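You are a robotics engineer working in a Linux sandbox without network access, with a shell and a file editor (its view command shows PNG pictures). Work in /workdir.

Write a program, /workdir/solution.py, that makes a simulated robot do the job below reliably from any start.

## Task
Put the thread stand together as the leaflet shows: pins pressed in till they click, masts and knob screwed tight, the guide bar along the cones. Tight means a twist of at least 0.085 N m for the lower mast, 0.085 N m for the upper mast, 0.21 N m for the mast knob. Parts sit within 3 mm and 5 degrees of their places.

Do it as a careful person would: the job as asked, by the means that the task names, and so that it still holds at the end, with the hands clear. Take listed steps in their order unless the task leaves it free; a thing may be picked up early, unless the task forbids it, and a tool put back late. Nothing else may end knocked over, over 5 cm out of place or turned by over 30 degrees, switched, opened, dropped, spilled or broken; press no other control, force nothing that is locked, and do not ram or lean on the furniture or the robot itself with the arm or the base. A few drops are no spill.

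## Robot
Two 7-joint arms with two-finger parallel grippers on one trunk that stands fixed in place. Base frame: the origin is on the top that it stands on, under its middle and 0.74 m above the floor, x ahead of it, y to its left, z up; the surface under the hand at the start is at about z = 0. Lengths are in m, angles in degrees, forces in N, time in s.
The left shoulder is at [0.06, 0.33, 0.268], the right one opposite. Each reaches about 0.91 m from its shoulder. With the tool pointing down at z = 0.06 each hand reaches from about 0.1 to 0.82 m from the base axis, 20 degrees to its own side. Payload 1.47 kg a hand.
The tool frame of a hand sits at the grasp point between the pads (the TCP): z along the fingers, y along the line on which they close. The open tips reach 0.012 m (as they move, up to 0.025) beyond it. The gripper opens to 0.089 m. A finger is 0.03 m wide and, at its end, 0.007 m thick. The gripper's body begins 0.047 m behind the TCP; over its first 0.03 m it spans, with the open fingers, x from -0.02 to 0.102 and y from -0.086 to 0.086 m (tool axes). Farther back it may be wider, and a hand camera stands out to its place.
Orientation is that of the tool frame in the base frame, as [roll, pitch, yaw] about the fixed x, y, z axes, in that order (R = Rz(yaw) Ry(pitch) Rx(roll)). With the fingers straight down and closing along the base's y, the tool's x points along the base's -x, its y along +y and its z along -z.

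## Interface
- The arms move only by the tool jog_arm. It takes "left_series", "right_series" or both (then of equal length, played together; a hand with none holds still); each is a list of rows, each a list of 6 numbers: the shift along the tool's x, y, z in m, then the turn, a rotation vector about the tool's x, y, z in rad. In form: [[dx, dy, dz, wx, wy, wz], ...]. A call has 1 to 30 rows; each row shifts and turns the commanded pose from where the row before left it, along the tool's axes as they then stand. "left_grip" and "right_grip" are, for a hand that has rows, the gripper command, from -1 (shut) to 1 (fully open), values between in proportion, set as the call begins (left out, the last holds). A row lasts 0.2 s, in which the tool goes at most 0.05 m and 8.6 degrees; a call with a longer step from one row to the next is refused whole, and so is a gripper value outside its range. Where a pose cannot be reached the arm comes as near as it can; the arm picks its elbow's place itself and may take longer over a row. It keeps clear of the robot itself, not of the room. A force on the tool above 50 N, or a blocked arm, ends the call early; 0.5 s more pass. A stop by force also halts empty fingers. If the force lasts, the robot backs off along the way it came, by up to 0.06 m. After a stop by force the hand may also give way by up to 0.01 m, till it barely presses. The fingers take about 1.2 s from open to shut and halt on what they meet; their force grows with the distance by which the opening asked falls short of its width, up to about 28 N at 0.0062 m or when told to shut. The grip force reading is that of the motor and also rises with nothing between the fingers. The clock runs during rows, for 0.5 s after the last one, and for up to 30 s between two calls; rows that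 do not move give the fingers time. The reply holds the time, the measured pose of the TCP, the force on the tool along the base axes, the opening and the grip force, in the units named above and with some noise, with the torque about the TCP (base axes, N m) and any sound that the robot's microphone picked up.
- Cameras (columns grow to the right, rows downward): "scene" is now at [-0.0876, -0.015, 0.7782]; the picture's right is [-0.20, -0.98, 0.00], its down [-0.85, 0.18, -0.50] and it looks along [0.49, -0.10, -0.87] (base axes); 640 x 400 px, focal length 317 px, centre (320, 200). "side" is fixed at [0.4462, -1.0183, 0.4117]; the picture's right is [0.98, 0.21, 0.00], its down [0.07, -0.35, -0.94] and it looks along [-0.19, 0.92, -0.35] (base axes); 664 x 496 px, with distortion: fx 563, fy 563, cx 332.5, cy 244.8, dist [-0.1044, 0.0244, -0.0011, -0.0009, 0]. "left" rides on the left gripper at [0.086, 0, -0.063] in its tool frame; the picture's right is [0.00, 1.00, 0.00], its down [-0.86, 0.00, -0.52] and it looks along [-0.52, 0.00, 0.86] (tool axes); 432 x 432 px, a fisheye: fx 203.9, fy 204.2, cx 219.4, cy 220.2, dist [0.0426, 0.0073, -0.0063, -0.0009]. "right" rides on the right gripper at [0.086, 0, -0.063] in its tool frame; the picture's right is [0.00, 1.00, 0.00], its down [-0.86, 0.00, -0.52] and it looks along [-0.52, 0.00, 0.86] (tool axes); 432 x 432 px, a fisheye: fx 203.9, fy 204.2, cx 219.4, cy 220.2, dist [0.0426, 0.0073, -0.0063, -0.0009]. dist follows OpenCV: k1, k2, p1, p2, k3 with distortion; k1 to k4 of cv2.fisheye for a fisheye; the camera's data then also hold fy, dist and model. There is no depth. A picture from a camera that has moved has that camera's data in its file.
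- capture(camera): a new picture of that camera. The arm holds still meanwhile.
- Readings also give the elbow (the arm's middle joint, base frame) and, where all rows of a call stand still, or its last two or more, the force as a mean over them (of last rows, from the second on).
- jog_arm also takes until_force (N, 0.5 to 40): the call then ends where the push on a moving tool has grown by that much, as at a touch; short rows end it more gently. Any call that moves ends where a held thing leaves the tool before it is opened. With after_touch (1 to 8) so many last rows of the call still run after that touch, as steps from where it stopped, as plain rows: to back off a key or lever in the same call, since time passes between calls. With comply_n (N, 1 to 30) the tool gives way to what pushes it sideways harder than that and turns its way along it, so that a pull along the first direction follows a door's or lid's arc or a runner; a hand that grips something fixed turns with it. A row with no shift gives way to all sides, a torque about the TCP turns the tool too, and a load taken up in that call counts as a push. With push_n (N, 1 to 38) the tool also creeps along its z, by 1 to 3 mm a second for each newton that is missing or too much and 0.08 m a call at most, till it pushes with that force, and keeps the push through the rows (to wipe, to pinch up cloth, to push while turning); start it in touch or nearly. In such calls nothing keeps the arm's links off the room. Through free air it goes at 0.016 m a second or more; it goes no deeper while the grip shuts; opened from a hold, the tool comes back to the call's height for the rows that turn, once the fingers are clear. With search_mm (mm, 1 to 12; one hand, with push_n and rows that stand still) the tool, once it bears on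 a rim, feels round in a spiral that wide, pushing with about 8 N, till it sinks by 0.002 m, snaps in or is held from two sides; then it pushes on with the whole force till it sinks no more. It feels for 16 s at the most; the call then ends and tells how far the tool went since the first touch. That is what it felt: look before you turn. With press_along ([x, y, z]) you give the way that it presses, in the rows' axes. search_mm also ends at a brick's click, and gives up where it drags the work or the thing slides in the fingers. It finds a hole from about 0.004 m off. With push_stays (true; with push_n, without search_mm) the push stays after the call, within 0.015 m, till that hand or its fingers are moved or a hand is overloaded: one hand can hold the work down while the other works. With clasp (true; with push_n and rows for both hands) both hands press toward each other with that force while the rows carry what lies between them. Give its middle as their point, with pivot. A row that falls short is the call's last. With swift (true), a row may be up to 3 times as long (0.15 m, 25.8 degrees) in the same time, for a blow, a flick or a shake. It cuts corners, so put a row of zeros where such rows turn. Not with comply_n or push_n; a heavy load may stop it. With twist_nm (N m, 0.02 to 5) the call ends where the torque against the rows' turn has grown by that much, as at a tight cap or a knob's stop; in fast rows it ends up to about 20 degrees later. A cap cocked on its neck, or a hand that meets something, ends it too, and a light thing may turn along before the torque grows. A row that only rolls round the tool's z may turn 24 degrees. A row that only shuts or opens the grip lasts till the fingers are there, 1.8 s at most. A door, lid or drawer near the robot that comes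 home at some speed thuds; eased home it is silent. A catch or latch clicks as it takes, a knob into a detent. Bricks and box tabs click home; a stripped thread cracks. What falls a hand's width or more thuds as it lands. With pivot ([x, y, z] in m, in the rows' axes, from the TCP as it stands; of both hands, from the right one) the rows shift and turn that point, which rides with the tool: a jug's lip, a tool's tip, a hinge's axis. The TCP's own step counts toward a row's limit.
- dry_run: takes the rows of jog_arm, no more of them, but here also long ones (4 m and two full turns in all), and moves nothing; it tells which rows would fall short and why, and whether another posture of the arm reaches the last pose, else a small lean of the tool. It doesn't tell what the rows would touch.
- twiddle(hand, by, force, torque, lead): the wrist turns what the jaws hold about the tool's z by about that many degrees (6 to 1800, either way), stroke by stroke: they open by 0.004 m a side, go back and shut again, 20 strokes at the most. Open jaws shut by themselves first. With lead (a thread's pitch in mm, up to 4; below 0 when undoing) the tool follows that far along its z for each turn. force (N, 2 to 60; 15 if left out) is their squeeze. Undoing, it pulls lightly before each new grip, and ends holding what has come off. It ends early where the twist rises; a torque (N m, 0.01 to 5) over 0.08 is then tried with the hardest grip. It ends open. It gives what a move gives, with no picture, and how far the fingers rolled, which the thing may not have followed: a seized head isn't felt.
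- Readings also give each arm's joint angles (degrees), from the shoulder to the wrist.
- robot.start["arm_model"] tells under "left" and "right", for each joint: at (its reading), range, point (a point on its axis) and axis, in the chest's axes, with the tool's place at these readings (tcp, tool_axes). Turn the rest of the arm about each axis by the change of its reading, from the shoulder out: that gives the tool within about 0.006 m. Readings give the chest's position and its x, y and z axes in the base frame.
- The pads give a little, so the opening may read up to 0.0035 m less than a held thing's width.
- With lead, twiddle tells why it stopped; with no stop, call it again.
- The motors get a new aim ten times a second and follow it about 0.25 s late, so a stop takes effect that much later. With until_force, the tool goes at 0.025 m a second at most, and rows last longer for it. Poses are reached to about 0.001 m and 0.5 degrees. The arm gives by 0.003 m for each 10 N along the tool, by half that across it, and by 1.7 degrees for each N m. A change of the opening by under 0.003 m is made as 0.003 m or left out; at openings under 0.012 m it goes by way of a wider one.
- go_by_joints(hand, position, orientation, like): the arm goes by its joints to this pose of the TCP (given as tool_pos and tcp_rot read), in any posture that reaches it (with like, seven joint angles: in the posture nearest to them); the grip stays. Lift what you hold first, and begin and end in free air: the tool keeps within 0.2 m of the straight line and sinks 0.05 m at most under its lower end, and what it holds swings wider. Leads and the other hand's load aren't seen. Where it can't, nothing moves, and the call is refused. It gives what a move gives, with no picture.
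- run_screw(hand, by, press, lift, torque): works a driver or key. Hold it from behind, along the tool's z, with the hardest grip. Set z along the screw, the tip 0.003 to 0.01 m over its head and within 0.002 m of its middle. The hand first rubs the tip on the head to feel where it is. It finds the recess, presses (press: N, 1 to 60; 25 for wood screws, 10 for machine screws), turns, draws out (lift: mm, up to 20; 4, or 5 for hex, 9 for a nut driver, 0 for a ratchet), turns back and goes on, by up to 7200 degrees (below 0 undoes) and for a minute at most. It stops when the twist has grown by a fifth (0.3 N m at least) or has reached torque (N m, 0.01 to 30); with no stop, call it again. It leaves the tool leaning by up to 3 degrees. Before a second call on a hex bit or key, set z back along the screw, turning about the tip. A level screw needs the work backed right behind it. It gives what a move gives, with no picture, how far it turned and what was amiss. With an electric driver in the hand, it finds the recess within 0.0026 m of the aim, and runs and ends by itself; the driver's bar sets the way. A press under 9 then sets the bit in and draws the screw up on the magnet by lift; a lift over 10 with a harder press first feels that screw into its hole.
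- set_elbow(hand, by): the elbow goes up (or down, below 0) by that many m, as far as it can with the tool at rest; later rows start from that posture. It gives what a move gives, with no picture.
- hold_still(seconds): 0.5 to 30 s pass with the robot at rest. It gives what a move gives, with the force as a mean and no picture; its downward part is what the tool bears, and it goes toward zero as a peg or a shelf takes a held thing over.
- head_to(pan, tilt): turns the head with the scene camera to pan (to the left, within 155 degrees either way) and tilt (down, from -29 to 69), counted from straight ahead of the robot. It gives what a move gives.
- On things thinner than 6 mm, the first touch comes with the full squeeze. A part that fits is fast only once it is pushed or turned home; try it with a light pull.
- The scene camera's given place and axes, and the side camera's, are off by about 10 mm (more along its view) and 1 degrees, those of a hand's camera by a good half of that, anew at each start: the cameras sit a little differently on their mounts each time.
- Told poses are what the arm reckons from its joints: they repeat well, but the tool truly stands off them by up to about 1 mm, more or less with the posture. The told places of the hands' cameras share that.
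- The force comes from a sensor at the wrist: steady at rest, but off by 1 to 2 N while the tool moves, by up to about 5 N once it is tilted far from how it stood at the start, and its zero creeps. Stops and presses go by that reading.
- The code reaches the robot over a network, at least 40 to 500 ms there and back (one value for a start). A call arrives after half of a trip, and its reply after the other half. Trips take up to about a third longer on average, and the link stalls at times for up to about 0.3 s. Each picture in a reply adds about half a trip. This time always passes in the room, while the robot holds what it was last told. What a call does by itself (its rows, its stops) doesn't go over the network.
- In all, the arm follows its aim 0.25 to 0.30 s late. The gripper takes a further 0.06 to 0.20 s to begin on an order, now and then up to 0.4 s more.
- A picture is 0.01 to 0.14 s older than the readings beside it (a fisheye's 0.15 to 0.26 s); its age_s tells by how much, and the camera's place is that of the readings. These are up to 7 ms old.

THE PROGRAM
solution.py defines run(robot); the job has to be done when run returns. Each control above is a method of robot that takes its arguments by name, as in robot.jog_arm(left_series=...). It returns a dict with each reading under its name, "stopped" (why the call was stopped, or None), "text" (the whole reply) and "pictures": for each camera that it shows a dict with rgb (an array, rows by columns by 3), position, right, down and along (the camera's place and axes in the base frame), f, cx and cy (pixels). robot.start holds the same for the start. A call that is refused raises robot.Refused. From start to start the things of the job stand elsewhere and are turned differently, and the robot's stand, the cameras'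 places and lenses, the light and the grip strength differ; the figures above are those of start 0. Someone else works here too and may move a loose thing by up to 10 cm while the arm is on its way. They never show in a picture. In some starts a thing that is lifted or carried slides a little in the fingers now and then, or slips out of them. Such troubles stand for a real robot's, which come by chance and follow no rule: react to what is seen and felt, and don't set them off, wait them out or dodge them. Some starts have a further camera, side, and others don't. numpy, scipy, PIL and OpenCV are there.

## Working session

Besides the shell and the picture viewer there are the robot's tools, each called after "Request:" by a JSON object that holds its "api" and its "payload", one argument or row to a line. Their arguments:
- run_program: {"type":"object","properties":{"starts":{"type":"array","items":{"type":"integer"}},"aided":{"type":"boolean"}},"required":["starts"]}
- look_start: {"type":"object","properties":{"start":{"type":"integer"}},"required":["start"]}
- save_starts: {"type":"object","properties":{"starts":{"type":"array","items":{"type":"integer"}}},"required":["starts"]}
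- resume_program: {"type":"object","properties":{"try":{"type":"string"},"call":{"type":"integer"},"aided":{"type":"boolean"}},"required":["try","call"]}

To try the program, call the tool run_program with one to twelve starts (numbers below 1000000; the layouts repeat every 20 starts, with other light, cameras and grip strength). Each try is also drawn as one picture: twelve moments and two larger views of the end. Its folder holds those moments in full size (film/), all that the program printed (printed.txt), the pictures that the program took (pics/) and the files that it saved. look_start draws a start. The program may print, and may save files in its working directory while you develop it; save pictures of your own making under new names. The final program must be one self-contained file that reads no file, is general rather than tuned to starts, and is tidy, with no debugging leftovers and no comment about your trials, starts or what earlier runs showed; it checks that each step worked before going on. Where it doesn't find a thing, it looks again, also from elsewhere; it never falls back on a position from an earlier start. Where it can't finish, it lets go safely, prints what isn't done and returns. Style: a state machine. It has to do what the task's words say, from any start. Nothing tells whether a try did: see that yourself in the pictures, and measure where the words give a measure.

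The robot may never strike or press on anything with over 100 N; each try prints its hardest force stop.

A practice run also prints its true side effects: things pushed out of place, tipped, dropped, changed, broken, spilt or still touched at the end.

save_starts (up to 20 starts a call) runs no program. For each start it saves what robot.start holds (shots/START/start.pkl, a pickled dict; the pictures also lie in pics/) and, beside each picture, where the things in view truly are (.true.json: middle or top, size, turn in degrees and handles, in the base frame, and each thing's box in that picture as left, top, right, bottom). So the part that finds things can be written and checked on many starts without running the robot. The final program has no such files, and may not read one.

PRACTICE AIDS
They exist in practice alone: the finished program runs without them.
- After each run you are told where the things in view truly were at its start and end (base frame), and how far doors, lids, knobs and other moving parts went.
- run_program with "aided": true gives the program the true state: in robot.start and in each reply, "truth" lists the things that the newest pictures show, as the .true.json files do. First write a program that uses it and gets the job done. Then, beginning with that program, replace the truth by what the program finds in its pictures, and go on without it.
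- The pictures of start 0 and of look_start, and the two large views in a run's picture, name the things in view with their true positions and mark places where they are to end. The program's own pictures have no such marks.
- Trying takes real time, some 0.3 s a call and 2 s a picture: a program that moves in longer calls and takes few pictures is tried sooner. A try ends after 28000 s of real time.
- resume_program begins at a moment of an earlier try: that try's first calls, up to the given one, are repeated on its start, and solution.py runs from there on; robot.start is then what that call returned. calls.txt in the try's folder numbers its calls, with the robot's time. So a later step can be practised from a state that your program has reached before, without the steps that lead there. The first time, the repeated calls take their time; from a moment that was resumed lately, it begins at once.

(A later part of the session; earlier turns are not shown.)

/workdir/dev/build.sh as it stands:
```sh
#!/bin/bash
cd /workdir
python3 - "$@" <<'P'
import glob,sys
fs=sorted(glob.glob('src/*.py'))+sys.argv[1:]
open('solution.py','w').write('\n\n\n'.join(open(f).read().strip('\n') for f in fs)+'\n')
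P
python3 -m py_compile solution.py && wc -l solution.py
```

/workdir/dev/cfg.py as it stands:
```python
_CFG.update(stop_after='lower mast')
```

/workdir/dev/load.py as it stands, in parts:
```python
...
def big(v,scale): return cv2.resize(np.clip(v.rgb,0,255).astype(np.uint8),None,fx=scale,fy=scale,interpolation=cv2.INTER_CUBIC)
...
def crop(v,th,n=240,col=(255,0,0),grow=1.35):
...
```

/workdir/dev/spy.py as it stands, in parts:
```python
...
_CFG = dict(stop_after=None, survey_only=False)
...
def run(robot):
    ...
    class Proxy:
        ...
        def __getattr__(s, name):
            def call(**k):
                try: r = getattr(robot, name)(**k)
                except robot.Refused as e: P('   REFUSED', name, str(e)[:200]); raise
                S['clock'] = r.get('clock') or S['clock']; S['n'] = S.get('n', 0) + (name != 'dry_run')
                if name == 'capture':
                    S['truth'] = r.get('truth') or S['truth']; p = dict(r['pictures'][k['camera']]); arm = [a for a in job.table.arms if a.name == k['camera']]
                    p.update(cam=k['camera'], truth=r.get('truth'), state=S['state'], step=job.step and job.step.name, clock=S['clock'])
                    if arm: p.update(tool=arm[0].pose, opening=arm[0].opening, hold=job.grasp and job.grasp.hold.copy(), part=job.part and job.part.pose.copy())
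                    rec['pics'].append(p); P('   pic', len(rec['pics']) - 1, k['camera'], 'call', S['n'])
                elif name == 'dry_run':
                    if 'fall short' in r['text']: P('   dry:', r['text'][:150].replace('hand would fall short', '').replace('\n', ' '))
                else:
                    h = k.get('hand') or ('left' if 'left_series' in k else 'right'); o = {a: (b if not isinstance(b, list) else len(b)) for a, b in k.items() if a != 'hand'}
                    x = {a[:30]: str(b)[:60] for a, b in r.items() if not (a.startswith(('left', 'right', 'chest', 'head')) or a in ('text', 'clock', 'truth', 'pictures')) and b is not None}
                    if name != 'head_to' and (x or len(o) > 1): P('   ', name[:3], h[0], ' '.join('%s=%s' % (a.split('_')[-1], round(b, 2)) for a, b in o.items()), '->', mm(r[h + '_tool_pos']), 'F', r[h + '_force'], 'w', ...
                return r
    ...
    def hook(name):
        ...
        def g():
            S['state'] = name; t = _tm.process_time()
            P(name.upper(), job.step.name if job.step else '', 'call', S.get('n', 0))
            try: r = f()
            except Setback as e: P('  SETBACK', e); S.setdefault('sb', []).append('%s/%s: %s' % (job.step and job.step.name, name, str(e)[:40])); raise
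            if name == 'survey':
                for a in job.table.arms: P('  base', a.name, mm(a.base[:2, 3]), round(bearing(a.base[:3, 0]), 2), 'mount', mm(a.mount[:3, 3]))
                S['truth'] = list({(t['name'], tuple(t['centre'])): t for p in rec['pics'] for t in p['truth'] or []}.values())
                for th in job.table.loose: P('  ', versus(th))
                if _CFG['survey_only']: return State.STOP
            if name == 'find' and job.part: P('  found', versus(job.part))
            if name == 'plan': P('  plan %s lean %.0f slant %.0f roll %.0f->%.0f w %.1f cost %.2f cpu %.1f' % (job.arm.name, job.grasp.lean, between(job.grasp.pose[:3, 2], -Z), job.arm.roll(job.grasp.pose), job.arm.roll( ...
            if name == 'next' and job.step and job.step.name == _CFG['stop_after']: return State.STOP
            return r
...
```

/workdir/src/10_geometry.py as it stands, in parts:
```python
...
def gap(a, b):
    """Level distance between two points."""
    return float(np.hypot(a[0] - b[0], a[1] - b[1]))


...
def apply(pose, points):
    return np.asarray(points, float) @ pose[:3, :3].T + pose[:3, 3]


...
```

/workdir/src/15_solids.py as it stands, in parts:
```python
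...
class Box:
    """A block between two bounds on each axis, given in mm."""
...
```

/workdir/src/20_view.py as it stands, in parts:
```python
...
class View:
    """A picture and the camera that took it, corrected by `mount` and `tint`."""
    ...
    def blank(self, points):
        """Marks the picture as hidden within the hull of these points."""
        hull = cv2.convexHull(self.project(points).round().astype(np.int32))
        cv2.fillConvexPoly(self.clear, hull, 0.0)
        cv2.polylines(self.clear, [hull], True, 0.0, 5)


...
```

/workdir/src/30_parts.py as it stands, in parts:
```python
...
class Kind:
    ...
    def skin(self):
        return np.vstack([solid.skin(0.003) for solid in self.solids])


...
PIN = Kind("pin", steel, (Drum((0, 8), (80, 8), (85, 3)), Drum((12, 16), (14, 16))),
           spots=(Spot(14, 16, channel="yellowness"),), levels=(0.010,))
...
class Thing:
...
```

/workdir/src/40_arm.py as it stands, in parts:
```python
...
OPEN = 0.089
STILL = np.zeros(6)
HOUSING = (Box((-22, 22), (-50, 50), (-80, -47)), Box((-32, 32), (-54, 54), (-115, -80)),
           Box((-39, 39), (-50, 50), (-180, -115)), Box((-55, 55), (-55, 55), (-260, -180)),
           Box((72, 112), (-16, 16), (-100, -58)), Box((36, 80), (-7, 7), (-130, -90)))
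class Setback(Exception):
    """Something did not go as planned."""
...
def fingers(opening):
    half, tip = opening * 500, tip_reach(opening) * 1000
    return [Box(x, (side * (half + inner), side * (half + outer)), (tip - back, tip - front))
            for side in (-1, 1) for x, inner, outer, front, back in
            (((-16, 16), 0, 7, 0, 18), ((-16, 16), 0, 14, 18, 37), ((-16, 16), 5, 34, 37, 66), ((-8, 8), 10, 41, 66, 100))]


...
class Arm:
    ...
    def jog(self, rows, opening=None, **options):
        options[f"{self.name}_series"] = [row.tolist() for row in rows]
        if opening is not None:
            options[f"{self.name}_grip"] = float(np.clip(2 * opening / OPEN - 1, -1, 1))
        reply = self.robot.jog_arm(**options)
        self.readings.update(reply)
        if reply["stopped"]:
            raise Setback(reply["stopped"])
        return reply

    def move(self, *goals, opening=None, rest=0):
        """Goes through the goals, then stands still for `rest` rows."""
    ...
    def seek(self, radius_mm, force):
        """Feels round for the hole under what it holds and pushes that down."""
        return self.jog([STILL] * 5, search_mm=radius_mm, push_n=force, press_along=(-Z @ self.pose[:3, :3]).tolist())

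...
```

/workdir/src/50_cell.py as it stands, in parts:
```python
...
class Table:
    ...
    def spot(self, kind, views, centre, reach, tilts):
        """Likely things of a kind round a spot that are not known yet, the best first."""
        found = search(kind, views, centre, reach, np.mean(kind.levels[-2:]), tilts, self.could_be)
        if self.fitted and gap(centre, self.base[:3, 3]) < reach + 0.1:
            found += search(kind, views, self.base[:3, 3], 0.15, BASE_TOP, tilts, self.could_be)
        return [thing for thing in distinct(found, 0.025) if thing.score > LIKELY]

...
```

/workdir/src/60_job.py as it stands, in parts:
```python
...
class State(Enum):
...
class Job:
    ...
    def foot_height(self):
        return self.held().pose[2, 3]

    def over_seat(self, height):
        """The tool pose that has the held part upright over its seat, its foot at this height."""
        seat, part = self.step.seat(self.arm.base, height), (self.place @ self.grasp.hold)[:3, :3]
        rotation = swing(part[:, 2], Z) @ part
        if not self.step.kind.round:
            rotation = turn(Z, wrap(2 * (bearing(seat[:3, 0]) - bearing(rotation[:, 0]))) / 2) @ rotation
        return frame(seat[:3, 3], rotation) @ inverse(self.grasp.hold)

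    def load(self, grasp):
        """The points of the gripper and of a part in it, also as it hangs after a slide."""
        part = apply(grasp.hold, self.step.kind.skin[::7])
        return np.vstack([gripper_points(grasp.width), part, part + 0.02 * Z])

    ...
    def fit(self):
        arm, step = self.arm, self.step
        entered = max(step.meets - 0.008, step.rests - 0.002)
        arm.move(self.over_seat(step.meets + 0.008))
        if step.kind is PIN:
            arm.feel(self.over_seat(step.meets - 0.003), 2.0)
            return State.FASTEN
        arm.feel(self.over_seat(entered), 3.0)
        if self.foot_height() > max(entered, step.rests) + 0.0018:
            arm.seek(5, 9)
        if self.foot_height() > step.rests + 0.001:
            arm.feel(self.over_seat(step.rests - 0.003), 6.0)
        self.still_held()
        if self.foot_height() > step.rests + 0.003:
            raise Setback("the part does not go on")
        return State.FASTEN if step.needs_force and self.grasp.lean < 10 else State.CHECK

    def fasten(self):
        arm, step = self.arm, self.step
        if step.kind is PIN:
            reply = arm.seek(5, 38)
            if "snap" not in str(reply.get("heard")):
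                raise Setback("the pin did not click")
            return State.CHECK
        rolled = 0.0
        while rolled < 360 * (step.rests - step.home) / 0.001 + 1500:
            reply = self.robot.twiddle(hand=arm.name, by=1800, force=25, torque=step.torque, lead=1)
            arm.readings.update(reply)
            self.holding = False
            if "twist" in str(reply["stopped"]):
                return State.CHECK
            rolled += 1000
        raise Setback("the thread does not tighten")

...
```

```bash
cd /workdir && cut -c1-260 runs/013_start5/log.txt | grep -v "pic " | head -70
```

```text
   0.0 SURVEY  call 0
  20.1     jog r series=30 grip=1.0 -> [310.2, -156.1, 163.5] F [-0.2, -0.3, -0.1] w 0.0888 q7 -104.7  
  23.8     jog r series=14 grip=1.0 -> [280.0, -168.0, 219.9] F [0.1, -0.1, 0.1] w 0.0888 q7 -44.4  
  27.3     jog r series=13 grip=1.0 -> [257.1, -142.2, 164.7] F [0.0, 0.0, 0.0] w 0.0888 q7 15.1  
  31.1     jog r series=14 grip=1.0 -> [273.3, -111.2, 219.7] F [0.0, 0.1, 0.0] w 0.0888 q7 75.9  
  34.4     jog r series=11 grip=1.0 -> [336.9, -364.7, 199.5] F [0.1, -0.1, 0.0] w 0.0888 q7 82.7  
  39.0     jog r series=18 grip=1.0 -> [336.8, -364.5, 199.1] F [0.1, -0.1, 0.2] w 0.0888 q7 -4.1  
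  43.5     jog r series=18 grip=1.0 -> [336.7, -364.8, 201.2] F [0.2, -0.1, -0.1] w 0.0888 q7 -92.0  
  46.8     jog r series=12 grip=1.0 -> [415.8, -500.6, 239.4] F [0.0, 0.3, 0.3] w 0.0888 q7 -55.9  
  52.0     jog r series=21 grip=1.0 -> [415.6, -500.9, 239.0] F [0.0, 0.1, 0.3] w 0.0888 q7 61.1  
  61.5     jog l series=30 grip=1.0 -> [320.1, -98.4, 226.8] F [-0.4, -0.4, 0.2] w 0.0888 q7 -96.4  
  67.9     jog l series=14 grip=1.0 -> [295.4, -97.6, 165.9] F [-0.4, 0.0, 0.1] w 0.0888 q7 -32.4  
  71.5     jog l series=13 grip=1.0 -> [266.8, -113.0, 219.8] F [-0.3, 0.0, 0.0] w 0.0888 q7 36.4  
  75.2     jog l series=14 grip=1.0 -> [270.0, -147.1, 164.1] F [-0.4, -0.1, 0.1] w 0.0888 q7 108.6  
  78.8     jog l series=11 grip=1.0 -> [329.5, 114.1, 200.4] F [-0.3, 0.0, 0.1] w 0.0888 q7 99.2  
  83.3     jog l series=18 grip=1.0 -> [328.2, 114.6, 200.3] F [-0.3, 0.0, -0.2] w 0.0888 q7 5.7  
  87.8     jog l series=18 grip=1.0 -> [327.9, 115.1, 201.2] F [-0.3, 0.2, -0.1] w 0.0888 q7 -87.4  
  90.8     jog l series=10 grip=1.0 -> [223.0, 208.8, 239.4] F [-0.4, -0.2, 0.1] w 0.0888 q7 -47.7  
  95.9     jog l series=21 grip=1.0 -> [223.1, 208.6, 239.7] F [-0.4, 0.2, 0.1] w 0.0888 q7 46.8  
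  95.9   base right [292.5, -127.3] 93.57 mount [-0.3, -1.9, 5.4]
  95.9   base left [292.9, -127.7] 93.46 mount [2.4, 1.0, -0.7]
  95.9    holder 0.98 at [241.8, 139.8, 25.8] tilt 0 ERR [-0.2, -0.2, -0.2] truetilt 0
  95.9    holder 0.97 at [93.5, 215.4, 17.8] tilt 0 ERR [-0.5, 0.4, -0.2] truetilt 0
  95.9    holder 0.94 at [397.8, 30.2, 25.4] tilt 15 ERR [0.8, 0.2, 1.4] truetilt 16
  95.9    pincushion 0.65 at [289.8, 211.9, 27.0] tilt 0 ERR [-0.2, -0.1, 0.0] truetilt 0
  95.9    red cone 0.88 at [404.4, -418.3, 57.5] tilt 0 ERR [0.4, -0.3, -0.5] truetilt 0
  95.9    yellow cone 0.70 at [541.9, -575.5, 22.8] tilt 95 ERR [0.9, 1.5, 0.8] truetilt 95
  95.9    blue cone 0.83 at [506.0, -403.0, 49.5] tilt 0 ERR [0.0, 1.0, -0.5] truetilt 0
  95.9    guide bar 0.59 at [255.2, -403.7, 24.0] tilt 0 ERR [-1.8, 16.3, 2.0] truetilt 0
  95.9    upper mast 0.70 at [332.4, -501.2, 59.5] tilt 0 ERR [0.4, -0.2, -0.5] truetilt 0
  95.9    knob 0.82 at [302.6, -428.6, 18.5] tilt 0 ERR [0.6, -0.6, -0.5] truetilt 0
  95.9    pin 0.85 at [376.0, 82.6, 52.5] tilt 0 ERR [1.0, -0.4, -0.5] truetilt 0
  95.9    pin 0.78 at [368.2, 212.7, 52.5] tilt 0 ERR [0.2, -0.3, -0.5] truetilt 0
  95.9    pin 0.74 at [372.1, 147.9, 52.5] tilt 0 ERR [1.1, -0.1, -0.5] truetilt 0
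  95.9    lower mast 0.78 at [321.5, -331.0, 67.0] tilt 0 ERR [-0.5, -0.0, -0.0] truetilt 0
  95.9 NEXT  call 43
  95.9 PLAN left pin call 43
  95.9   plan left lean 0 slant 0 roll -23->-24 w 8.0 cost 0.00 cpu 1.4
  95.9 PICK left pin call 43
 131.0     jog l series=16 grip=-0.42 -> [376.1, 83.3, 149.8] F [-0.2, 0.0, -0.1] w 0.0259 q7 -23.0  
 131.0    fit: pin 0.86 at [375.0, 83.8, 52.5] tilt 0 ERR [0.0, 0.8, -0.5] truetilt 0 moved [-1.0, 1.2, 0.0]
 131.0    fit: pin 0.86 at [375.1, 83.7, 52.5] tilt 0 ERR [0.1, 0.7, -0.5] truetilt 0 moved [-0.7, 1.0, 0.0]
 136.8     jog l force=6.0 series=19 -> [374.6, 83.1, 53.7] F [-0.3, 0.1, 0.2] w 0.0259 q7 -20.9  
 138.2     jog l series=1 grip=-1.0 -> [374.7, 83.0, 54.5] F [-0.5, 0.1, 0.1] w 0.008 q7 -21.0  
 139.1 CARRY left pin call 49
 142.6    fit: pin 0.18 at [252.6, -44.4, 66.5] tilt 1 ERR [0.6, 0.6, -35.5] truetilt 0 moved [0.0, -0.1, 0.1]
 142.6 FIT left pin call 51
 145.6     jog l force=2.0 series=5 -> [252.6, -45.9, 64.5] F [-0.4, 0.3, -0.1] w 0.008 q7 -19.8 {'stopped': 'stopped in row 5 (left hand): the force on the tool changed ', 'stopped in row 5 (left hand)': 'the force on the tool changed by as much as was asked;
 145.6   SETBACK stopped in row 5 (left hand): the force on the tool changed by as much as was asked; the commanded pose now lies on the row's line, as far along as the tool got
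 145.6 RECOVER left pin call 53
 146.6 CARRY left pin call 54
 147.8    fit: pin 0.20 at [253.6, -44.7, 68.1] tilt 0 ERR [0.6, 1.3, -32.9] truetilt 0 moved [-0.0, -0.2, 0.1]
 147.8 FIT left pin call 56
 150.8     jog l force=2.0 series=6 -> [252.3, -44.5, 62.9] F [-0.2, 0.6, -0.6] w 0.008 q7 -19.7 {'stopped': 'stopped in row 6 (left hand): the force on the tool changed ', 'stopped in row 6 (left hand)': 'the force on the tool changed by as much as was asked;
 150.8   SETBACK stopped in row 6 (left hand): the force on the tool changed by as much as was asked; the commanded pose now lies on the row's line, as far along as the tool got
 150.8 RECOVER left pin call 58
 151.7 CARRY left pin call 59
 152.9    fit: pin 0.20 at [252.8, -45.0, 68.1] tilt 1 ERR [0.8, 0.0, -33.9] truetilt 0 moved [0.0, -0.4, -0.2]
 152.9 FIT left pin call 61
 156.0     jog l force=2.0 series=6 -> [253.1, -45.3, 63.8] F [-0.5, 0.7, -0.1] w 0.008 q7 -19.2 {'stopped': 'stopped in row 6 (left hand): the force on the tool changed ', 'stopped in row 6 (left hand)': 'the force on the tool changed by as much as was asked;
 156.0   SETBACK stopped in row 6 (left hand): the force on the tool changed by as much as was asked; the commanded pose now lies on the row's line, as far along as the tool got
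 156.0 RECOVER left pin call 63
 162.9     jog l force=3.0 series=12 -> [375.6, 83.0, 54.2] F [-0.5, 0.3, 0.2] w 0.008 q7 -22.1 {'stopped': 'stopped in row 12 (left hand): the force on the tool changed', 'stopped in row 12 (left hand)': 'the force on the tool changed by as much as was asked;
 162.9   SETBACK stopped in row 12 (left hand): the force on the tool changed by as much as was asked; the commanded pose now lies on the row's line, as far along as the tool got
 162.9 RECOVER left pin call 66
 163.7 CARRY left pin call 67
 167.0    fit: pin 0.22 at [254.8, -45.4, 63.6] tilt 0 ERR [0.8, 0.6, -38.4] truetilt 1 moved [-0.0, -0.3, -0.7]
 167.0 FIT left pin call 69
 170.0     jog l force=2.0 series=6 -> [252.5, -44.3, 63.0] F [-0.6, 0.4, 0.1] w 0.008 q7 -19.1 {'stopped': 'stopped in row 6 (left hand): the force on the tool changed ', 'stopped in row 6 (left hand)': 'the force on the tool changed by as much as was asked; 
 170.0   SETBACK stopped in row 6 (left hand): the force on the tool changed by as much as was asked; the commanded pose now lies on the row's line, as far along as the tool got
```

```bash
cd /workdir && cut -c1-220 runs/013_start3/log.txt | grep -v "pic " | grep -v "dry:" | head -80; grep -c dry: runs/013_start3/log.txt
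```

```text
   0.0 SURVEY  call 0
  23.7     jog r series=30 grip=1.0 -> [315.1, -121.1, 165.0] F [0.0, -0.1, -0.2] w 0.0889 q7 -90.8  
  28.3     jog r series=14 grip=1.0 -> [283.8, -136.4, 219.4] F [-0.1, 0.0, -0.1] w 0.0889 q7 -26.6  
  31.9     jog r series=13 grip=1.0 -> [260.1, -111.5, 165.5] F [0.0, 0.1, -0.1] w 0.0889 q7 34.8  
  35.8     jog r series=14 grip=1.0 -> [274.3, -79.2, 220.7] F [-0.1, 0.0, 0.0] w 0.0889 q7 98.5  
  39.2     jog r series=11 grip=1.0 -> [288.1, -348.7, 199.1] F [0.3, 0.1, 0.0] w 0.0889 q7 105.9  
  43.8     jog r series=18 grip=1.0 -> [289.4, -347.1, 200.4] F [0.0, 0.0, -0.1] w 0.0889 q7 25.0  
  48.4     jog r series=18 grip=1.0 -> [288.6, -348.1, 200.3] F [0.1, 0.1, 0.0] w 0.0889 q7 -57.2  
  52.0     jog r series=13 grip=1.0 -> [344.6, -494.6, 239.7] F [0.1, 0.0, 0.0] w 0.0889 q7 -21.8  
  57.0     jog r series=20 grip=1.0 -> [345.0, -494.6, 239.6] F [-0.1, -0.1, 0.0] w 0.0889 q7 80.3  
  66.3     jog l series=30 grip=1.0 -> [307.5, -78.6, 223.7] F [0.1, -0.1, 0.1] w 0.0889 q7 -98.1  
  72.8     jog l series=14 grip=1.0 -> [287.1, -76.6, 164.7] F [0.2, -0.1, 0.0] w 0.0889 q7 -33.8  
  76.4     jog l series=13 grip=1.0 -> [256.8, -91.7, 219.9] F [0.4, -0.2, -0.2] w 0.0889 q7 34.9  
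  80.2     jog l series=14 grip=1.0 -> [260.8, -126.0, 164.7] F [0.1, 0.1, 0.0] w 0.0889 q7 108.1  
  83.9     jog l series=11 grip=1.0 -> [355.3, 128.8, 198.5] F [0.0, -0.2, 0.0] w 0.0889 q7 98.3  
  88.5     jog l series=18 grip=1.0 -> [356.4, 128.6, 200.5] F [0.0, -0.2, -0.2] w 0.0889 q7 3.5  
  93.1     jog l series=18 grip=1.0 -> [356.6, 128.2, 200.5] F [0.0, 0.0, 0.0] w 0.0889 q7 -91.1  
  96.5     jog l series=11 grip=1.0 -> [266.3, 237.6, 239.5] F [0.1, -0.2, 0.1] w 0.0889 q7 -48.3  
 101.7     jog l series=21 grip=1.0 -> [266.4, 237.9, 240.5] F [0.3, 0.1, -0.1] w 0.0889 q7 48.9  
 101.7   base right [283.2, -106.0] 84.22 mount [-0.3, 0.5, -2.0]
 101.7   base left [283.6, -105.6] 84.54 mount [3.3, 3.6, -6.4]
 101.7    holder 0.96 at [274.5, 166.3, 25.8] tilt 0 ERR [-0.5, -0.7, -0.2] truetilt 0
 101.7    holder 0.95 at [180.5, 330.7, 17.8] tilt 0 ERR [-0.5, -0.3, -0.2] truetilt 0
 101.7    holder 0.95 at [347.2, 179.6, 25.8] tilt 0 ERR [0.2, -0.4, -0.2] truetilt 0
 101.7    pincushion 0.74 at [314.5, 90.1, 27.0] tilt 0 ERR [-0.5, 0.1, -0.0] truetilt 0
 101.7    red cone 0.91 at [450.6, -454.0, 49.5] tilt 0 ERR [-0.4, -1.0, -0.5] truetilt 0
 101.7    yellow cone 0.60 at [432.9, -591.5, 23.3] tilt 94 ERR [-1.1, 0.5, 1.3] truetilt 95
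 101.7    blue cone 0.85 at [377.5, -380.5, 57.5] tilt 0 ERR [-0.5, -0.5, -0.5] truetilt 0
 101.7    guide bar 0.91 at [201.9, -388.8, 24.0] tilt 0 ERR [-1.1, 0.2, 2.0] truetilt 0
 101.7    upper mast 0.63 at [263.8, -480.2, 59.5] tilt 0 ERR [-1.2, -0.2, -0.5] truetilt 0
 101.7    knob 0.89 at [261.5, -372.6, 18.5] tilt 0 ERR [-0.5, 0.4, -0.5] truetilt 0
 101.7    pin 0.82 at [398.2, 89.2, 52.5] tilt 0 ERR [0.2, 0.2, -0.5] truetilt 0
 101.7    pin 0.75 at [410.0, 219.1, 52.5] tilt 0 ERR [-0.0, 0.1, -0.5] truetilt 0
 101.7    pin 0.74 at [404.3, 154.2, 52.5] tilt 0 ERR [0.3, 0.2, -0.5] truetilt 0
 101.7    lower mast 0.77 at [280.9, -310.9, 67.0] tilt 0 ERR [-0.1, 0.1, 0.0] truetilt 0
 101.7 NEXT  call 45
 101.7 PLAN left pin call 45
 101.7   plan left lean 0 slant 0 roll -55->-50 w 8.0 cost 0.00 cpu 1.3
 101.7 PICK left pin call 45
 137.8     jog l series=21 grip=-0.42 -> [398.6, 89.0, 150.3] F [0.0, 0.1, 0.0] w 0.026 q7 -55.5  
 137.8    fit: pin 0.65 at [397.5, 90.2, 52.5] tilt 0 ERR [-0.5, 1.2, -0.5] truetilt 0 moved [-0.7, 1.0, 0.0]
 137.8    fit: pin 0.65 at [397.4, 89.9, 52.5] tilt 0 ERR [-0.6, 0.9, -0.5] truetilt 0 moved [-0.6, 0.5, 0.0]
 143.6     jog l force=6.0 series=19 -> [397.4, 89.3, 53.7] F [0.2, -0.2, -0.1] w 0.026 q7 -54.0  
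 145.1     jog l series=1 grip=-1.0 -> [397.5, 89.2, 53.7] F [0.5, 0.0, 0.1] w 0.0081 q7 -54.0  
 145.9 CARRY left pin call 51
 149.2     jog l series=14 -> [256.0, -17.8, 103.9] F [0.4, -0.2, 0.0] w 0.0 q7 -50.9 {'stopped': 'stopped in row 13 (left hand): the held thing left the tool;', 'heard': 'thud', 'stopped in row 13 (left hand)': 'the hel
 149.2   SETBACK stopped in row 13 (left hand): the held thing left the tool; the commanded pose is now the measured one
 149.2 RECOVER left pin call 52
 149.2 FIND left pin call 52
 152.4     jog l series=12 grip=1.0 -> [255.9, -17.7, 165.6] F [0.5, 0.2, 0.0] w 0.0884 q7 -102.4  
 156.9     jog l series=18 grip=1.0 -> [256.3, -17.8, 165.2] F [0.3, 0.0, 0.1] w 0.0884 q7 -3.8  
 161.5     jog l series=18 grip=1.0 -> [255.7, -17.8, 165.0] F [0.4, 0.2, 0.3] w 0.0884 q7 94.4  
 168.4     jog l series=8 grip=1.0 -> [184.2, -95.7, 260.5] F [0.3, 0.2, -0.1] w 0.0884 q7 95.5  
 173.2     jog l series=18 grip=1.0 -> [184.3, -95.7, 260.2] F [0.3, 0.3, 0.2] w 0.0884 q7 -3.3  
 177.8     jog l series=18 grip=1.0 -> [184.5, -95.9, 260.6] F [0.4, 0.2, 0.1] w 0.0884 q7 -102.9  
 196.4     jog r series=27 grip=1.0 -> [295.4, -266.3, 165.2] F [0.2, -0.3, -0.1] w 0.0889 q7 -55.9  
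 201.0     jog r series=18 grip=1.0 -> [295.8, -266.6, 164.8] F [0.2, 0.0, -0.2] w 0.0889 q7 28.0  
 205.6     jog r series=18 grip=1.0 -> [295.1, -266.2, 164.9] F [0.2, -0.1, 0.1] w 0.0889 q7 112.2  
 213.6     jog r series=15 grip=1.0 -> [208.2, 153.4, 258.3] F [0.0, -0.1, 0.1] w 0.0889 q7 100.4  
 218.2     jog r series=18 grip=1.0 -> [207.5, 152.9, 259.5] F [0.1, -0.2, -0.1] w 0.0889 q7 1.9  
 221.4     jog r series=18 grip=1.0 -> [207.9, 152.4, 260.0] F [0.2, -0.1, -0.1] w 0.0889 q7 -60.2  
 221.4   SETBACK the right arm fell short
 221.4 RECOVER left pin call 77
 221.4 FIND left pin call 77
 224.2     jog r series=10 grip=1.0 -> [255.6, -17.7, 165.6] F [0.1, 0.0, -0.1] w 0.0889 q7 -100.5  
 228.8     jog r series=18 grip=1.0 -> [255.2, -17.3, 165.4] F [-0.1, -0.1, -0.1] w 0.0889 q7 -4.1  
 233.4     jog r series=18 grip=1.0 -> [256.6, -18.4, 165.6] F [0.3, -0.1, -0.1] w 0.0889 q7 92.1  
 240.2     jog r series=8 grip=1.0 -> [183.9, -96.5, 260.2] F [0.0, -0.1, -0.3] w 0.0889 q7 85.1  
 244.9     jog r series=18 grip=1.0 -> [184.3, -96.1, 259.9] F [0.2, 0.0, 0.0] w 0.0889 q7 0.2  
 249.5     jog r series=18 grip=1.0 -> [184.4, -96.0, 259.9] F [0.2, -0.2, 0.0] w 0.0889 q7 -84.5  
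 256.5     jog r series=10 grip=1.0 -> [242.1, -250.0, 165.2] F [0.1, -0.2, -0.3] w 0.0889 q7 -73.0  
 261.1     jog r series=18 grip=1.0 -> [243.7, -249.4, 165.2] F [0.2, 0.0, 0.0] w 0.0889 q7 8.5  
 265.7     jog r series=18 grip=1.0 -> [244.0, -249.0, 165.6] F [0.1, -0.2, 0.0] w 0.0889 q7 88.8  
 273.8     jog r series=15 grip=1.0 -> [209.3, 152.9, 260.1] F [0.2, -0.1, 0.1] w 0.0889 q7 105.6  
 278.3     jog r series=18 grip=1.0 -> [208.3, 152.2, 260.2] F [0.1, -0.1, -0.1] w 0.0889 q7 7.6  
 283.0     jog r series=18 grip=1.0 -> [207.9, 152.5, 310.6] F [0.1, -0.1, 0.0] w 0.0889 q7 -86.8  
 300.5     jog l series=17 grip=1.0 -> [381.8, 107.2, 166.0] F [0.5, 0.4, -0.2] w 0.0884 q7 83.1  
 305.1     jog l series=18 grip=1.0 -> [383.3, 108.6, 164.3] F [0.5, 0.5, -0.1] w 0.0884 q7 -9.3  
 309.6     jog l series=18 grip=1.0 -> [382.8, 107.5, 164.2] F [0.5, 0.7, 0.2] w 0.0884 q7 -105.5  
 309.6   found pin 0.67 at [297.1, 21.7, 17.4] tilt 86 ERR [42.1, 82.7, -8.6] truetilt 94
1
```

```bash
cd /workdir && cat dev/mont.py && cat > /tmp/v1.py <<'E'
exec(open('/workdir/dev/load.py').read())
def rec(run):
    R=pickle.load(open(f'/workdir/runs/{run}/rec.pkl','rb'))
    return R
def view(R,i):
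    p=R['pics'][i]; b,m,t=R['cal'][p['cam']]; v=View(p,m,t)
    for box in fingers(p['opening']) + [HOUSING[0], Box((-22, 22), (-70, 70), (-80, -50))]:
        v.blank(apply(p['tool'], box.skin(0.02)))
    return v
R=rec('013_start5'); ims=[]
for i,p in enumerate(R['pics']):
    if p['state']=='carry':
        v=view(R,i); th=Thing(PIN,p['tool']@p['hold']); ims.append(big(v,1)); ims.append(crop(v,th,432)); break
R=rec('013_start3')
for i,p in enumerate(R['pics']):
    if p['state']=='find' and len(ims)<6: ims.append(big(view(R,i),1))
cv2.imwrite('/tmp/a.png',np.vstack([np.hstack(ims[:3]),np.hstack(ims[3:6])])[...,::-1])
E
python3 /tmp/v1.py
```

```text
import numpy as np, cv2
def mont(ims,cols,name,scale=1):
    ims=[cv2.resize(i,None,fx=scale,fy=scale,interpolation=cv2.INTER_CUBIC) if scale!=1 else i for i in ims]
    h=max(i.shape[0] for i in ims); w=max(i.shape[1] for i in ims)
    rows=(len(ims)+cols-1)//cols
    M=np.zeros((rows*h,cols*w,3),np.uint8)
    for k,i in enumerate(ims):
        if i.ndim==2: i=np.dstack([i]*3)
        M[k//cols*h:k//cols*h+i.shape[0],k%cols*w:k%cols*w+i.shape[1]]=i
    cv2.imwrite(name,M[...,::-1])
```

View /tmp/a.png

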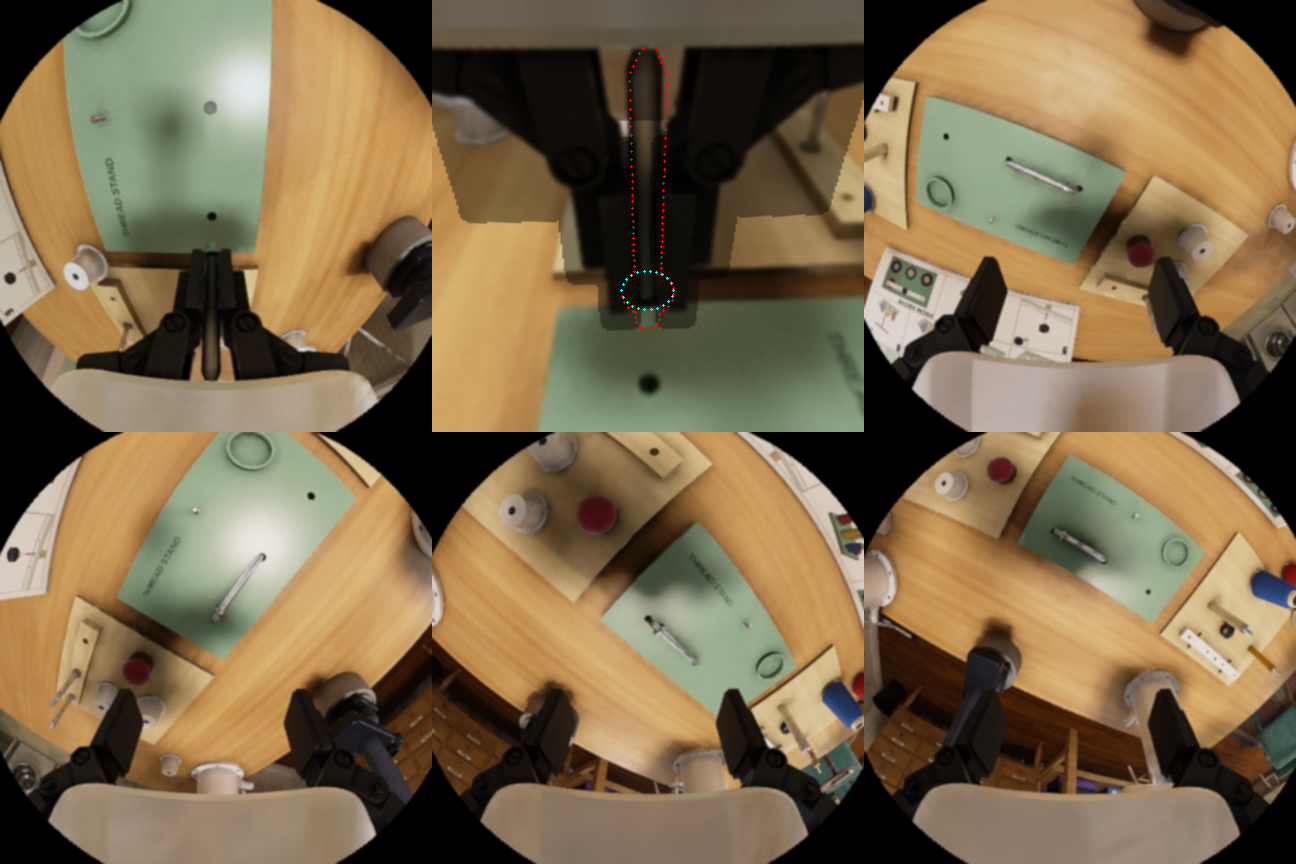

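```bash
cd /workdir && ls runs | tr '\n' ' '; grep -ho "stopped in row [0-9]* ([a-z]* hand)[^}]*" runs/*/printed.txt | sed 's/row [0-9]*/row N/; s/(left hand)//; s/(right hand)//' | cut -c1-260 | sort | uniq -c | sort -rn | head -20; grep -h "snap" runs/*/printed.txt | cut -c1-600 | head -4
```

```text
002_start16 003_start0 004_start17 005_start17 006_start17 007_start9 008_start17 009_start17 010_start17 011_start0 011_start1 011_start37 011_start4 011_start8 011_start9 012_start12 012_start15 012_start17 012_start20 012_start21 012_start24 012_start28 012_start29 013_start10 013_start13 013_start3 013_start5      10 stopped in row N ': "the force on the tool changed by as much as was asked; the commanded pose now lies on the row's line, as far along as the tool got"
      6 stopped in row N ': 'the force on the tool changed by as much as was asked'
      3 stopped in row N : the held thing left the tool; the commanded pose is now the measured one
      3 stopped in row N : the force on the tool changed by as much as was asked; the commanded pose now lies on the row's line, as far along as the tool got)
      3 stopped in row N ': 'it sank and bears again, or is held from two sides; the commanded pose is now the measured one'
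      2 stopped in row N : the force ', 'left pin/fit: stopped in row 6 (left hand): the force ', 'left pin/fit: stopped in row 6 (left hand): the force ', 'left pin/recover: stopped in row 12 (left hand): the force', 'left pin/fit: stopped in row 6 (left hand): the f
      1 stopped in row N : the held ', 'left pin/find: the right arm fell short', 'left pin/pick: the fingers closed on something else', 'left pin/plan: there is no way to take the pin', 'left pin/plan: there is no way to take the pin', 'left pin/plan: there is no way
      1 stopped in row N : the force on the tool passed its limit at 84 N (the readings are from after the stop); the commanded pose is now the measured one
      1 stopped in row N : the force on the tool passed its limit at 81 N (the readings are from after the stop); the commanded pose is now the measured one
      1 stopped in row N : the force on the tool passed its limit at 80 N (the readings are from after the stop); the commanded pose is now the measured one
      1 stopped in row N : the force on the tool passed its limit at 79 N (the readings are from after the stop); the commanded pose is now the measured one
      1 stopped in row N : the force on the tool passed its limit at 77 N (the readings are from after the stop); the commanded pose is now the measured one
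      1 stopped in row N : the force on the tool passed its limit at 61 N (the readings are from after the stop); the commanded pose is now the measured one
      1 stopped in row N : the force on the tool passed its limit at 50 N (the readings are from after the stop); the commanded pose is now the measured one
      1 stopped in row N : the force ', 'left pin/fit: stopped in row 6 (left hand): the force ', 'left pin/fit: stopped in row 6 (left hand): the force ', 'left pin/recover: stopped in row 8 (left hand): the force ', 'left pin/fit: stopped in row 6 (left hand): the f
      1 stopped in row N ': 'it sank and bears again, or is held from two sides'
[search] t=33.8 p=[0.1982, -0.0416, 0.048] rot=[-179.7, -0.6, 179.7] F=[0.4, -0.2, 0.6] M=[0.03, -0.06, 0.01] w=0.008 g=27.9 j7=-111.1  {'the left tool went since the first touch': [-0.0011, -0.0002, -0.051], 'heard': 'snap', 'stopped in row 5 (left hand)': 'it sank and bears again, or is held from two sides; the commanded pose is now the measured one'}
[search] t=73.5 p=[0.1973, 0.0433, 0.0479] rot=[-180.0, 0.7, 180.0] F=[-0.3, -0.1, 0.7] M=[-0.02, -0.02, 0.03] w=0.008 g=27.7 j7=-115.0  {'the left tool went since the first touch': [-0.0037, -0.0001, -0.0521], 'heard': 'snap', 'stopped in row 5 (left hand)': 'it sank and bears again, or is held from two sides; the commanded pose is now the measured one'}
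[search] t=112.6 p=[0.199, 0.1285, 0.048] rot=[180.0, 0.1, 179.6] F=[-0.7, -0.1, 0.5] M=[0.01, -0.04, 0.01] w=0.008 g=27.8 j7=-122.5  {'the left tool went since the first touch': [-0.0041, -0.0008, -0.0518], 'heard': 'snap', 'stopped in row 5 (left hand)': 'it sank and bears again, or is held from two sides; the commanded pose is now the measured one'}
```

```bash
cd /workdir && python3 - <<'E'
import re
def sub(f,a,b):
    s=open(f).read(); assert a in s,(f,a); open(f,'w').write(s.replace(a,b))
sub('src/40_arm.py','''        if reply["stopped"]:
            raise Setback(reply["stopped"])
''','''        stop = reply["stopped"]
        if stop and (not options.keys() & {"until_force", "search_mm"} or any(words in stop for words in MISHAPS)):
            raise Setback(stop)
''')
sub('src/40_arm.py','STILL = np.zeros(6)\n','STILL = np.zeros(6)\nMISHAPS = ("left the tool", "passed its limit", "blocked")\n')
sub('src/50_cell.py','if self.fitted and gap(centre','if gap(centre')
sub('src/60_job.py','''        arm.move(self.over_seat(step.meets + 0.008))
''','')
sub('src/60_job.py','''            reply = arm.seek(5, 38)
            if "snap" not in str(reply.get("heard")):
''','''            reply = arm.seek(5, 38)
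            if "snap" not in str(reply.get("heard")) and self.foot_height() > step.home:
''')
s=open('dev/spy.py').read()
s=s.replace("x = {a[:30]: str(b)[:60] for a, b in r.items() if not (a.startswith(('left', 'right', 'chest', 'head'))","x = {a[:12]: str(b).replace('stopped in ','').replace(' hand)',')').replace('the force on the tool changed by as much as was asked','touch').split('; the comm')[0][:90] for a, b in r.items() if not (a.startswith(('left', 'right', 'chest', 'head', 'stopped in'))")
s=s.replace("if name != 'head_to' and (x or len(o) > 1):","if name != 'head_to' and (x or len(o) > 1) and (x or S['state'] not in ('survey', 'find')):")
s=s.replace("            S['state'] = name; t = _tm.process_time()\n","            S['state'] = name; t = _tm.process_time()\n            if S['clock'] > _CFG.get('limit', 1e9): return State.STOP\n")
open('dev/spy.py','w').write(s)
E
echo "_CFG.update(limit=1200)" > dev/cfg.py; dev/build.sh dev/spy.py
```

```text
1483 solution.py
```

Request:
{"api": "run_program", "payload": {
  "starts": [5,10,13,16],
  "aided": true
}}

```text
start 5: the program ran to its end; ended at 494 s after 281 calls; force stops 0; side effects: none; picture: runs/014_start5/film.png
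truly, at the start (base frame, m): thread stand base middle [0.293, -0.127, 0.017], turned -87.0 degrees; cone holder middle [0.094, 0.215, 0.018], turned -134.0 degrees; quilting thread cone middle [0.404, -0.418, 0.058], turned -114.0 degrees; cone holder middle [0.242, 0.14, 0.026], turned -87.0 degrees; quilting thread cone middle [0.541, -0.577, 0.022], turned 46.0 degrees; cone holder middle [0.397, 0.03, 0.024], turned -84.0 degrees; quilting thread cone middle [0.506, -0.404, 0.05], turned -123.0 degrees; stand pincushion middle [0.29, 0.212, 0.027], turned -175.0 degrees; guide bar middle [0.257, -0.42, 0.022], turned -87.0 degrees; cone pin middle [0.368, 0.213, 0.053], turned -87.0 degrees; cone pin middle [0.371, 0.148, 0.053], turned -87.0 degrees; cone pin middle [0.375, 0.083, 0.053], turned -87.0 degrees; lower mast middle [0.322, -0.331, 0.067], turned -87.0 degrees; upper mast middle [0.332, -0.501, 0.06], turned -87.0 degrees; mast knob middle [0.302, -0.428, 0.019], turned -169.0 degrees; thread stand leaflet middle [0.594, -0.105, 0.133], turned -89.0 degrees
truly, at the end (base frame, m): thread stand base middle [0.293, -0.127, 0.017], turned -87.0 degrees; cone holder middle [0.076, 0.177, 0.019], turned 120.0 degrees; quilting thread cone middle [0.404, -0.418, 0.058], turned -114.0 degrees; cone holder middle [0.253, -0.045, 0.041], turned -97.0 degrees; quilting thread cone middle [0.541, -0.577, 0.022], turned 46.0 degrees; cone holder middle [0.257, -0.13, 0.041], turned -98.0 degrees; quilting thread cone middle [0.506, -0.404, 0.05], turned -123.0 degrees; stand pincushion middle [0.289, 0.212, 0.027], turned -175.0 degrees; guide bar middle [0.257, -0.42, 0.022], turned -87.0 degrees; cone pin middle [0.263, -0.214, 0.051], turned -135.0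 degrees; cone pin middle [0.258, -0.13, 0.051], turned -129.0 degrees; cone pin middle [0.253, -0.045, 0.051], turned -109.0 degrees; lower mast middle [0.322, -0.331, 0.067], turned -87.0 degrees; upper mast middle [0.332, -0.501, 0.06], turned -87.0 degrees; mast knob middle [0.302, -0.428, 0.019], turned -169.0 degrees; cone board middle [0.344, -0.415, 0.011], turned -87.0 degrees
Not done: right holder, pincushion, lower mast, red cone, yellow cone, blue cone, upper mast, guide bar, knob (there is no way to take the holder)
sim 494 real 1001 cpu 121 ['right holder/carry: stopped in row 5 (left hand): the held t', 'right holder/plan: there is no way to take the holder', 'right holder/plan: there is no way to take the holder', 'right holder/plan: there is no way to take the holder', 'right holder/plan: there is no way to take the holder', 'right holder/plan: there is no way to take the holder', 'right holder/plan: there is no way to take the holder']

start 10: the program ran to its end; ended at 596 s after 246 calls; force stops 1, the hardest at 50 N; side effects: none; picture: runs/014_start10/film.png
truly, at the start (base frame, m): thread stand base middle [0.272, -0.011, 0.017], turned -88.0 degrees; cone holder middle [0.131, 0.418, 0.018], turned 10.0 degrees; quilting thread cone middle [0.405, -0.192, 0.058], turned 126.0 degrees; cone holder middle [0.304, 0.306, 0.026], turned 104.0 degrees; quilting thread cone middle [0.389, -0.42, 0.058], turned -115.0 degrees; cone holder middle [0.219, 0.183, 0.026], turned -88.0 degrees; quilting thread cone middle [0.478, -0.281, 0.05], turned -94.0 degrees; stand pincushion middle [0.294, 0.209, 0.027], turned 23.0 degrees; guide bar middle [0.227, -0.302, 0.022], turned -88.0 degrees; cone pin middle [0.357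, 0.327, 0.053], turned -88.0 degrees; cone pin middle [0.359, 0.262, 0.053], turned -88.0 degrees; cone pin middle [0.361, 0.197, 0.053], turned -88.0 degrees; lower mast middle [0.295, -0.215, 0.067], turned -88.0 degrees; upper mast middle [0.3, -0.385, 0.06], turned -88.0 degrees; mast knob middle [0.275, -0.344, 0.019], turned -174.0 degrees; thread stand leaflet middle [0.523, 0.118, 0.133], turned -88.0 degrees
truly, at the end (base frame, m): thread stand base middle [0.268, -0.008, 0.017], turned -90.0 degrees; cone holder middle [0.131, 0.418, 0.018], turned 10.0 degrees; quilting thread cone middle [0.405, -0.192, 0.058], turned 126.0 degrees; cone holder middle [0.303, 0.307, 0.026], turned 104.0 degrees; quilting thread cone middle [0.389, -0.42, 0.058], turned -115.0 degrees; cone holder middle [0.219, 0.183, 0.026], turned -88.0 degrees; quilting thread cone middle [0.478, -0.281, 0.05], turned -94.0 degrees; stand pincushion middle [0.294, 0.209, 0.027], turned 23.0 degrees; guide bar middle [0.227, -0.302, 0.022], turned -88.0 degrees; cone pin middle [0.233, -0.093, 0.061], turned -149.0 degrees; cone pin middle [0.233, -0.008, 0.051], turned -135.0 degrees; cone pin middle [0.234, 0.077, 0.051], turned -120.0 degrees; lower mast middle [0.295, -0.215, 0.067], turned -88.0 degrees; upper mast middle [0.3, -0.385, 0.06], turned -88.0 degrees; mast knob middle [0.275, -0.344, 0.019], turned -174.0 degrees; cone board middle [0.315, -0.299, 0.011], turned -88.0 degrees
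Not done: right pin, left holder, middle holder, right holder, pincushion, lower mast, red cone, yellow cone, blue cone, upper mast, guide bar, knob (there is no way to take the pin)
sim 596 real 1250 cpu 141 ['right pin/fasten: stopped in row 5 (left hand): the force ', 'right pin/check: the part is not in its place', 'right pin/check: the part is not in its place', 'right pin/fasten: the pin did not click', 'right pin/check: the part is not in its place', 'right pin/fasten: the pin did not click', 'right pin/plan: there is no way to take the pin']

start 13: the program ran to its end; ended at 605 s after 317 calls; force stops 1, the hardest at 50 N; side effects: none; picture: runs/014_start13/film.png
truly, at the start (base frame, m): thread stand base middle [0.266, -0.101, 0.017], turned -89.0 degrees; cone holder middle [0.168, 0.33, 0.018], turned -56.0 degrees; quilting thread cone middle [0.511, -0.421, 0.022], turned -100.0 degrees; cone holder middle [0.226, 0.169, 0.026], turned -89.0 degrees; quilting thread cone middle [0.491, -0.525, 0.022], turned -125.0 degrees; cone holder middle [0.215, 0.093, 0.026], turned -89.0 degrees; quilting thread cone middle [0.4, -0.275, 0.058], turned 88.0 degrees; stand pincushion middle [0.304, 0.097, 0.027], turned 84.0 degrees; guide bar middle [0.218, -0.392, 0.022], turned -89.0 degrees; cone pin middle [0.355, 0.236, 0.053], turned -89.0 degrees; cone pin middle [0.356, 0.171, 0.053], turned -89.0 degrees; cone pin middle [0.357, 0.106, 0.053], turned -89.0 degrees; lower mast middle [0.286, -0.305, 0.067], turned -89.0 degrees; upper mast middle [0.289, -0.475, 0.06], turned -89.0 degrees; mast knob middle [0.224, -0.555, 0.011], turned 165.0 degrees; thread stand leaflet middle [0.575, -0.1, 0.133], turned -95.0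 degrees
truly, at the end (base frame, m): thread stand base middle [0.266, -0.101, 0.017], turned -89.0 degrees; cone holder middle [0.233, -0.186, 0.041], turned -51.0 degrees; quilting thread cone middle [0.511, -0.421, 0.022], turned -100.0 degrees; cone holder middle [0.231, -0.102, 0.041], turned -100.0 degrees; quilting thread cone middle [0.491, -0.525, 0.022], turned -125.0 degrees; cone holder middle [0.23, -0.017, 0.041], turned -103.0 degrees; quilting thread cone middle [0.4, -0.275, 0.058], turned 88.0 degrees; stand pincushion middle [0.315, -0.179, 0.044], turned 90.0 degrees; guide bar middle [0.218, -0.392, 0.022], turned -89.0 degrees; cone pin middle [0.232, -0.186, 0.051], turned -118.0 degrees; cone pin middle [0.231, -0.101, 0.051], turned -88.0 degrees; cone pin middle [0.229, -0.016, 0.051], turned -117.0 degrees; lower mast middle [0.286, -0.305, 0.067], turned -89.0 degrees; upper mast middle [0.289, -0.475, 0.06], turned -89.0 degrees; mast knob middle [0.224, -0.555, 0.011], turned 165.0 degrees; cone board middle [0.306, -0.39, 0.011], turned -89.0 degrees
Not done: pincushion, lower mast, red cone, yellow cone, blue cone, upper mast, guide bar, knob (the part is not where it was)
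sim 605 real 1360 cpu 114 ['left pin/check: the part is not in its place', 'right pin/fasten: stopped in row 5 (right hand): the force', 'pincushion/pick: the part is not where it was', 'pincushion/pick: the part is not where it was', 'pincushion/pick: the part is not where it was', 'pincushion/fit: the part does not go on', 'pincushion/fit: the part does not go on', 'pincushion/check: the part is not in its place', 'pincushion/pick: the part is not where it was']

start 16: the program ran to its end; ended at 833 s after 460 calls; force stops 0; side effects: none; picture: runs/014_start16/film.png
truly, at the start (base frame, m): thread stand base middle [0.259, 0.134, 0.017], turned -103.0 degrees; cone holder middle [0.18, 0.467, 0.018], turned 179.0 degrees; quilting thread cone middle [0.34, -0.162, 0.058], turned -168.0 degrees; cone holder middle [0.284, 0.405, 0.026], turned -103.0 degrees; quilting thread cone middle [0.299, -0.291, 0.058], turned -71.0 degrees; cone holder middle [0.256, 0.334, 0.026], turned -103.0 degrees; quilting thread cone middle [0.35, -0.069, 0.058], turned 6.0 degrees; stand pincushion middle [0.344, 0.374, 0.027], turned -147.0 degrees; guide bar middle [0.144, -0.138, 0.022], turned -103.0 degrees; cone pin middle [0.425, 0.44, 0.053], turned -103.0 degrees; cone pin middle [0.41, 0.377, 0.053], turned -103.0 degrees; cone pin middle [0.396, 0.313, 0.053], turned -103.0 degrees; lower mast middle [0.231, -0.07, 0.067], turned -103.0 degrees; upper mast middle [0.193, -0.236, 0.06], turned -103.0 degrees; mast knob middle [0.204, -0.188, 0.019], turned -163.0 degrees; thread stand leaflet middle [0.552, 0.064, 0.133], turned -105.0 degrees
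truly, at the end (base frame, m): thread stand base middle [0.259, 0.134, 0.017], turned -103.0 degrees; cone holder middle [0.207, 0.058, 0.041], turned 62.0 degrees; quilting thread cone middle [0.34, -0.162, 0.058], turned -168.0 degrees; cone holder middle [0.225, 0.141, 0.041], turned -177.0 degrees; quilting thread cone middle [0.299, -0.291, 0.058], turned -71.0 degrees; cone holder middle [0.244, 0.224, 0.041], turned -130.0 degrees; quilting thread cone middle [0.35, -0.069, 0.058], turned 6.0 degrees; stand pincushion middle [0.344, 0.374, 0.027], turned -147.0 degrees; guide bar middle [0.144, -0.138, 0.022], turned -103.0 degrees; cone pin middle [0.206, 0.059, 0.051], turned -176.0 degrees; cone pin middle [0.225, 0.141, 0.051], turned -161.0 degrees; cone pin middle [0.244, 0.224, 0.051], turned -133.0 degrees; lower mast middle [0.231, -0.07, 0.067], turned -103.0 degrees; upper mast middle [0.193, -0.236, 0.06], turned -103.0 degrees; mast knob middle [0.204, -0.188, 0.019], turned -163.0 degrees; pin board middle [0.342, 0.392, 0.011], turned -103.0 degrees
Not done: pincushion, lower mast, red cone, yellow cone, blue cone, upper mast, guide bar, knob (no pincushion is to be seen)
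sim 833 real 1526 cpu 116 ['pincushion/pick: the part is not where it was', 'pincushion/plan: there is no way to take the pincushion', 'pincushion/plan: there is no way to take the pincushion', 'pincushion/plan: there is no way to take the pincushion']
```

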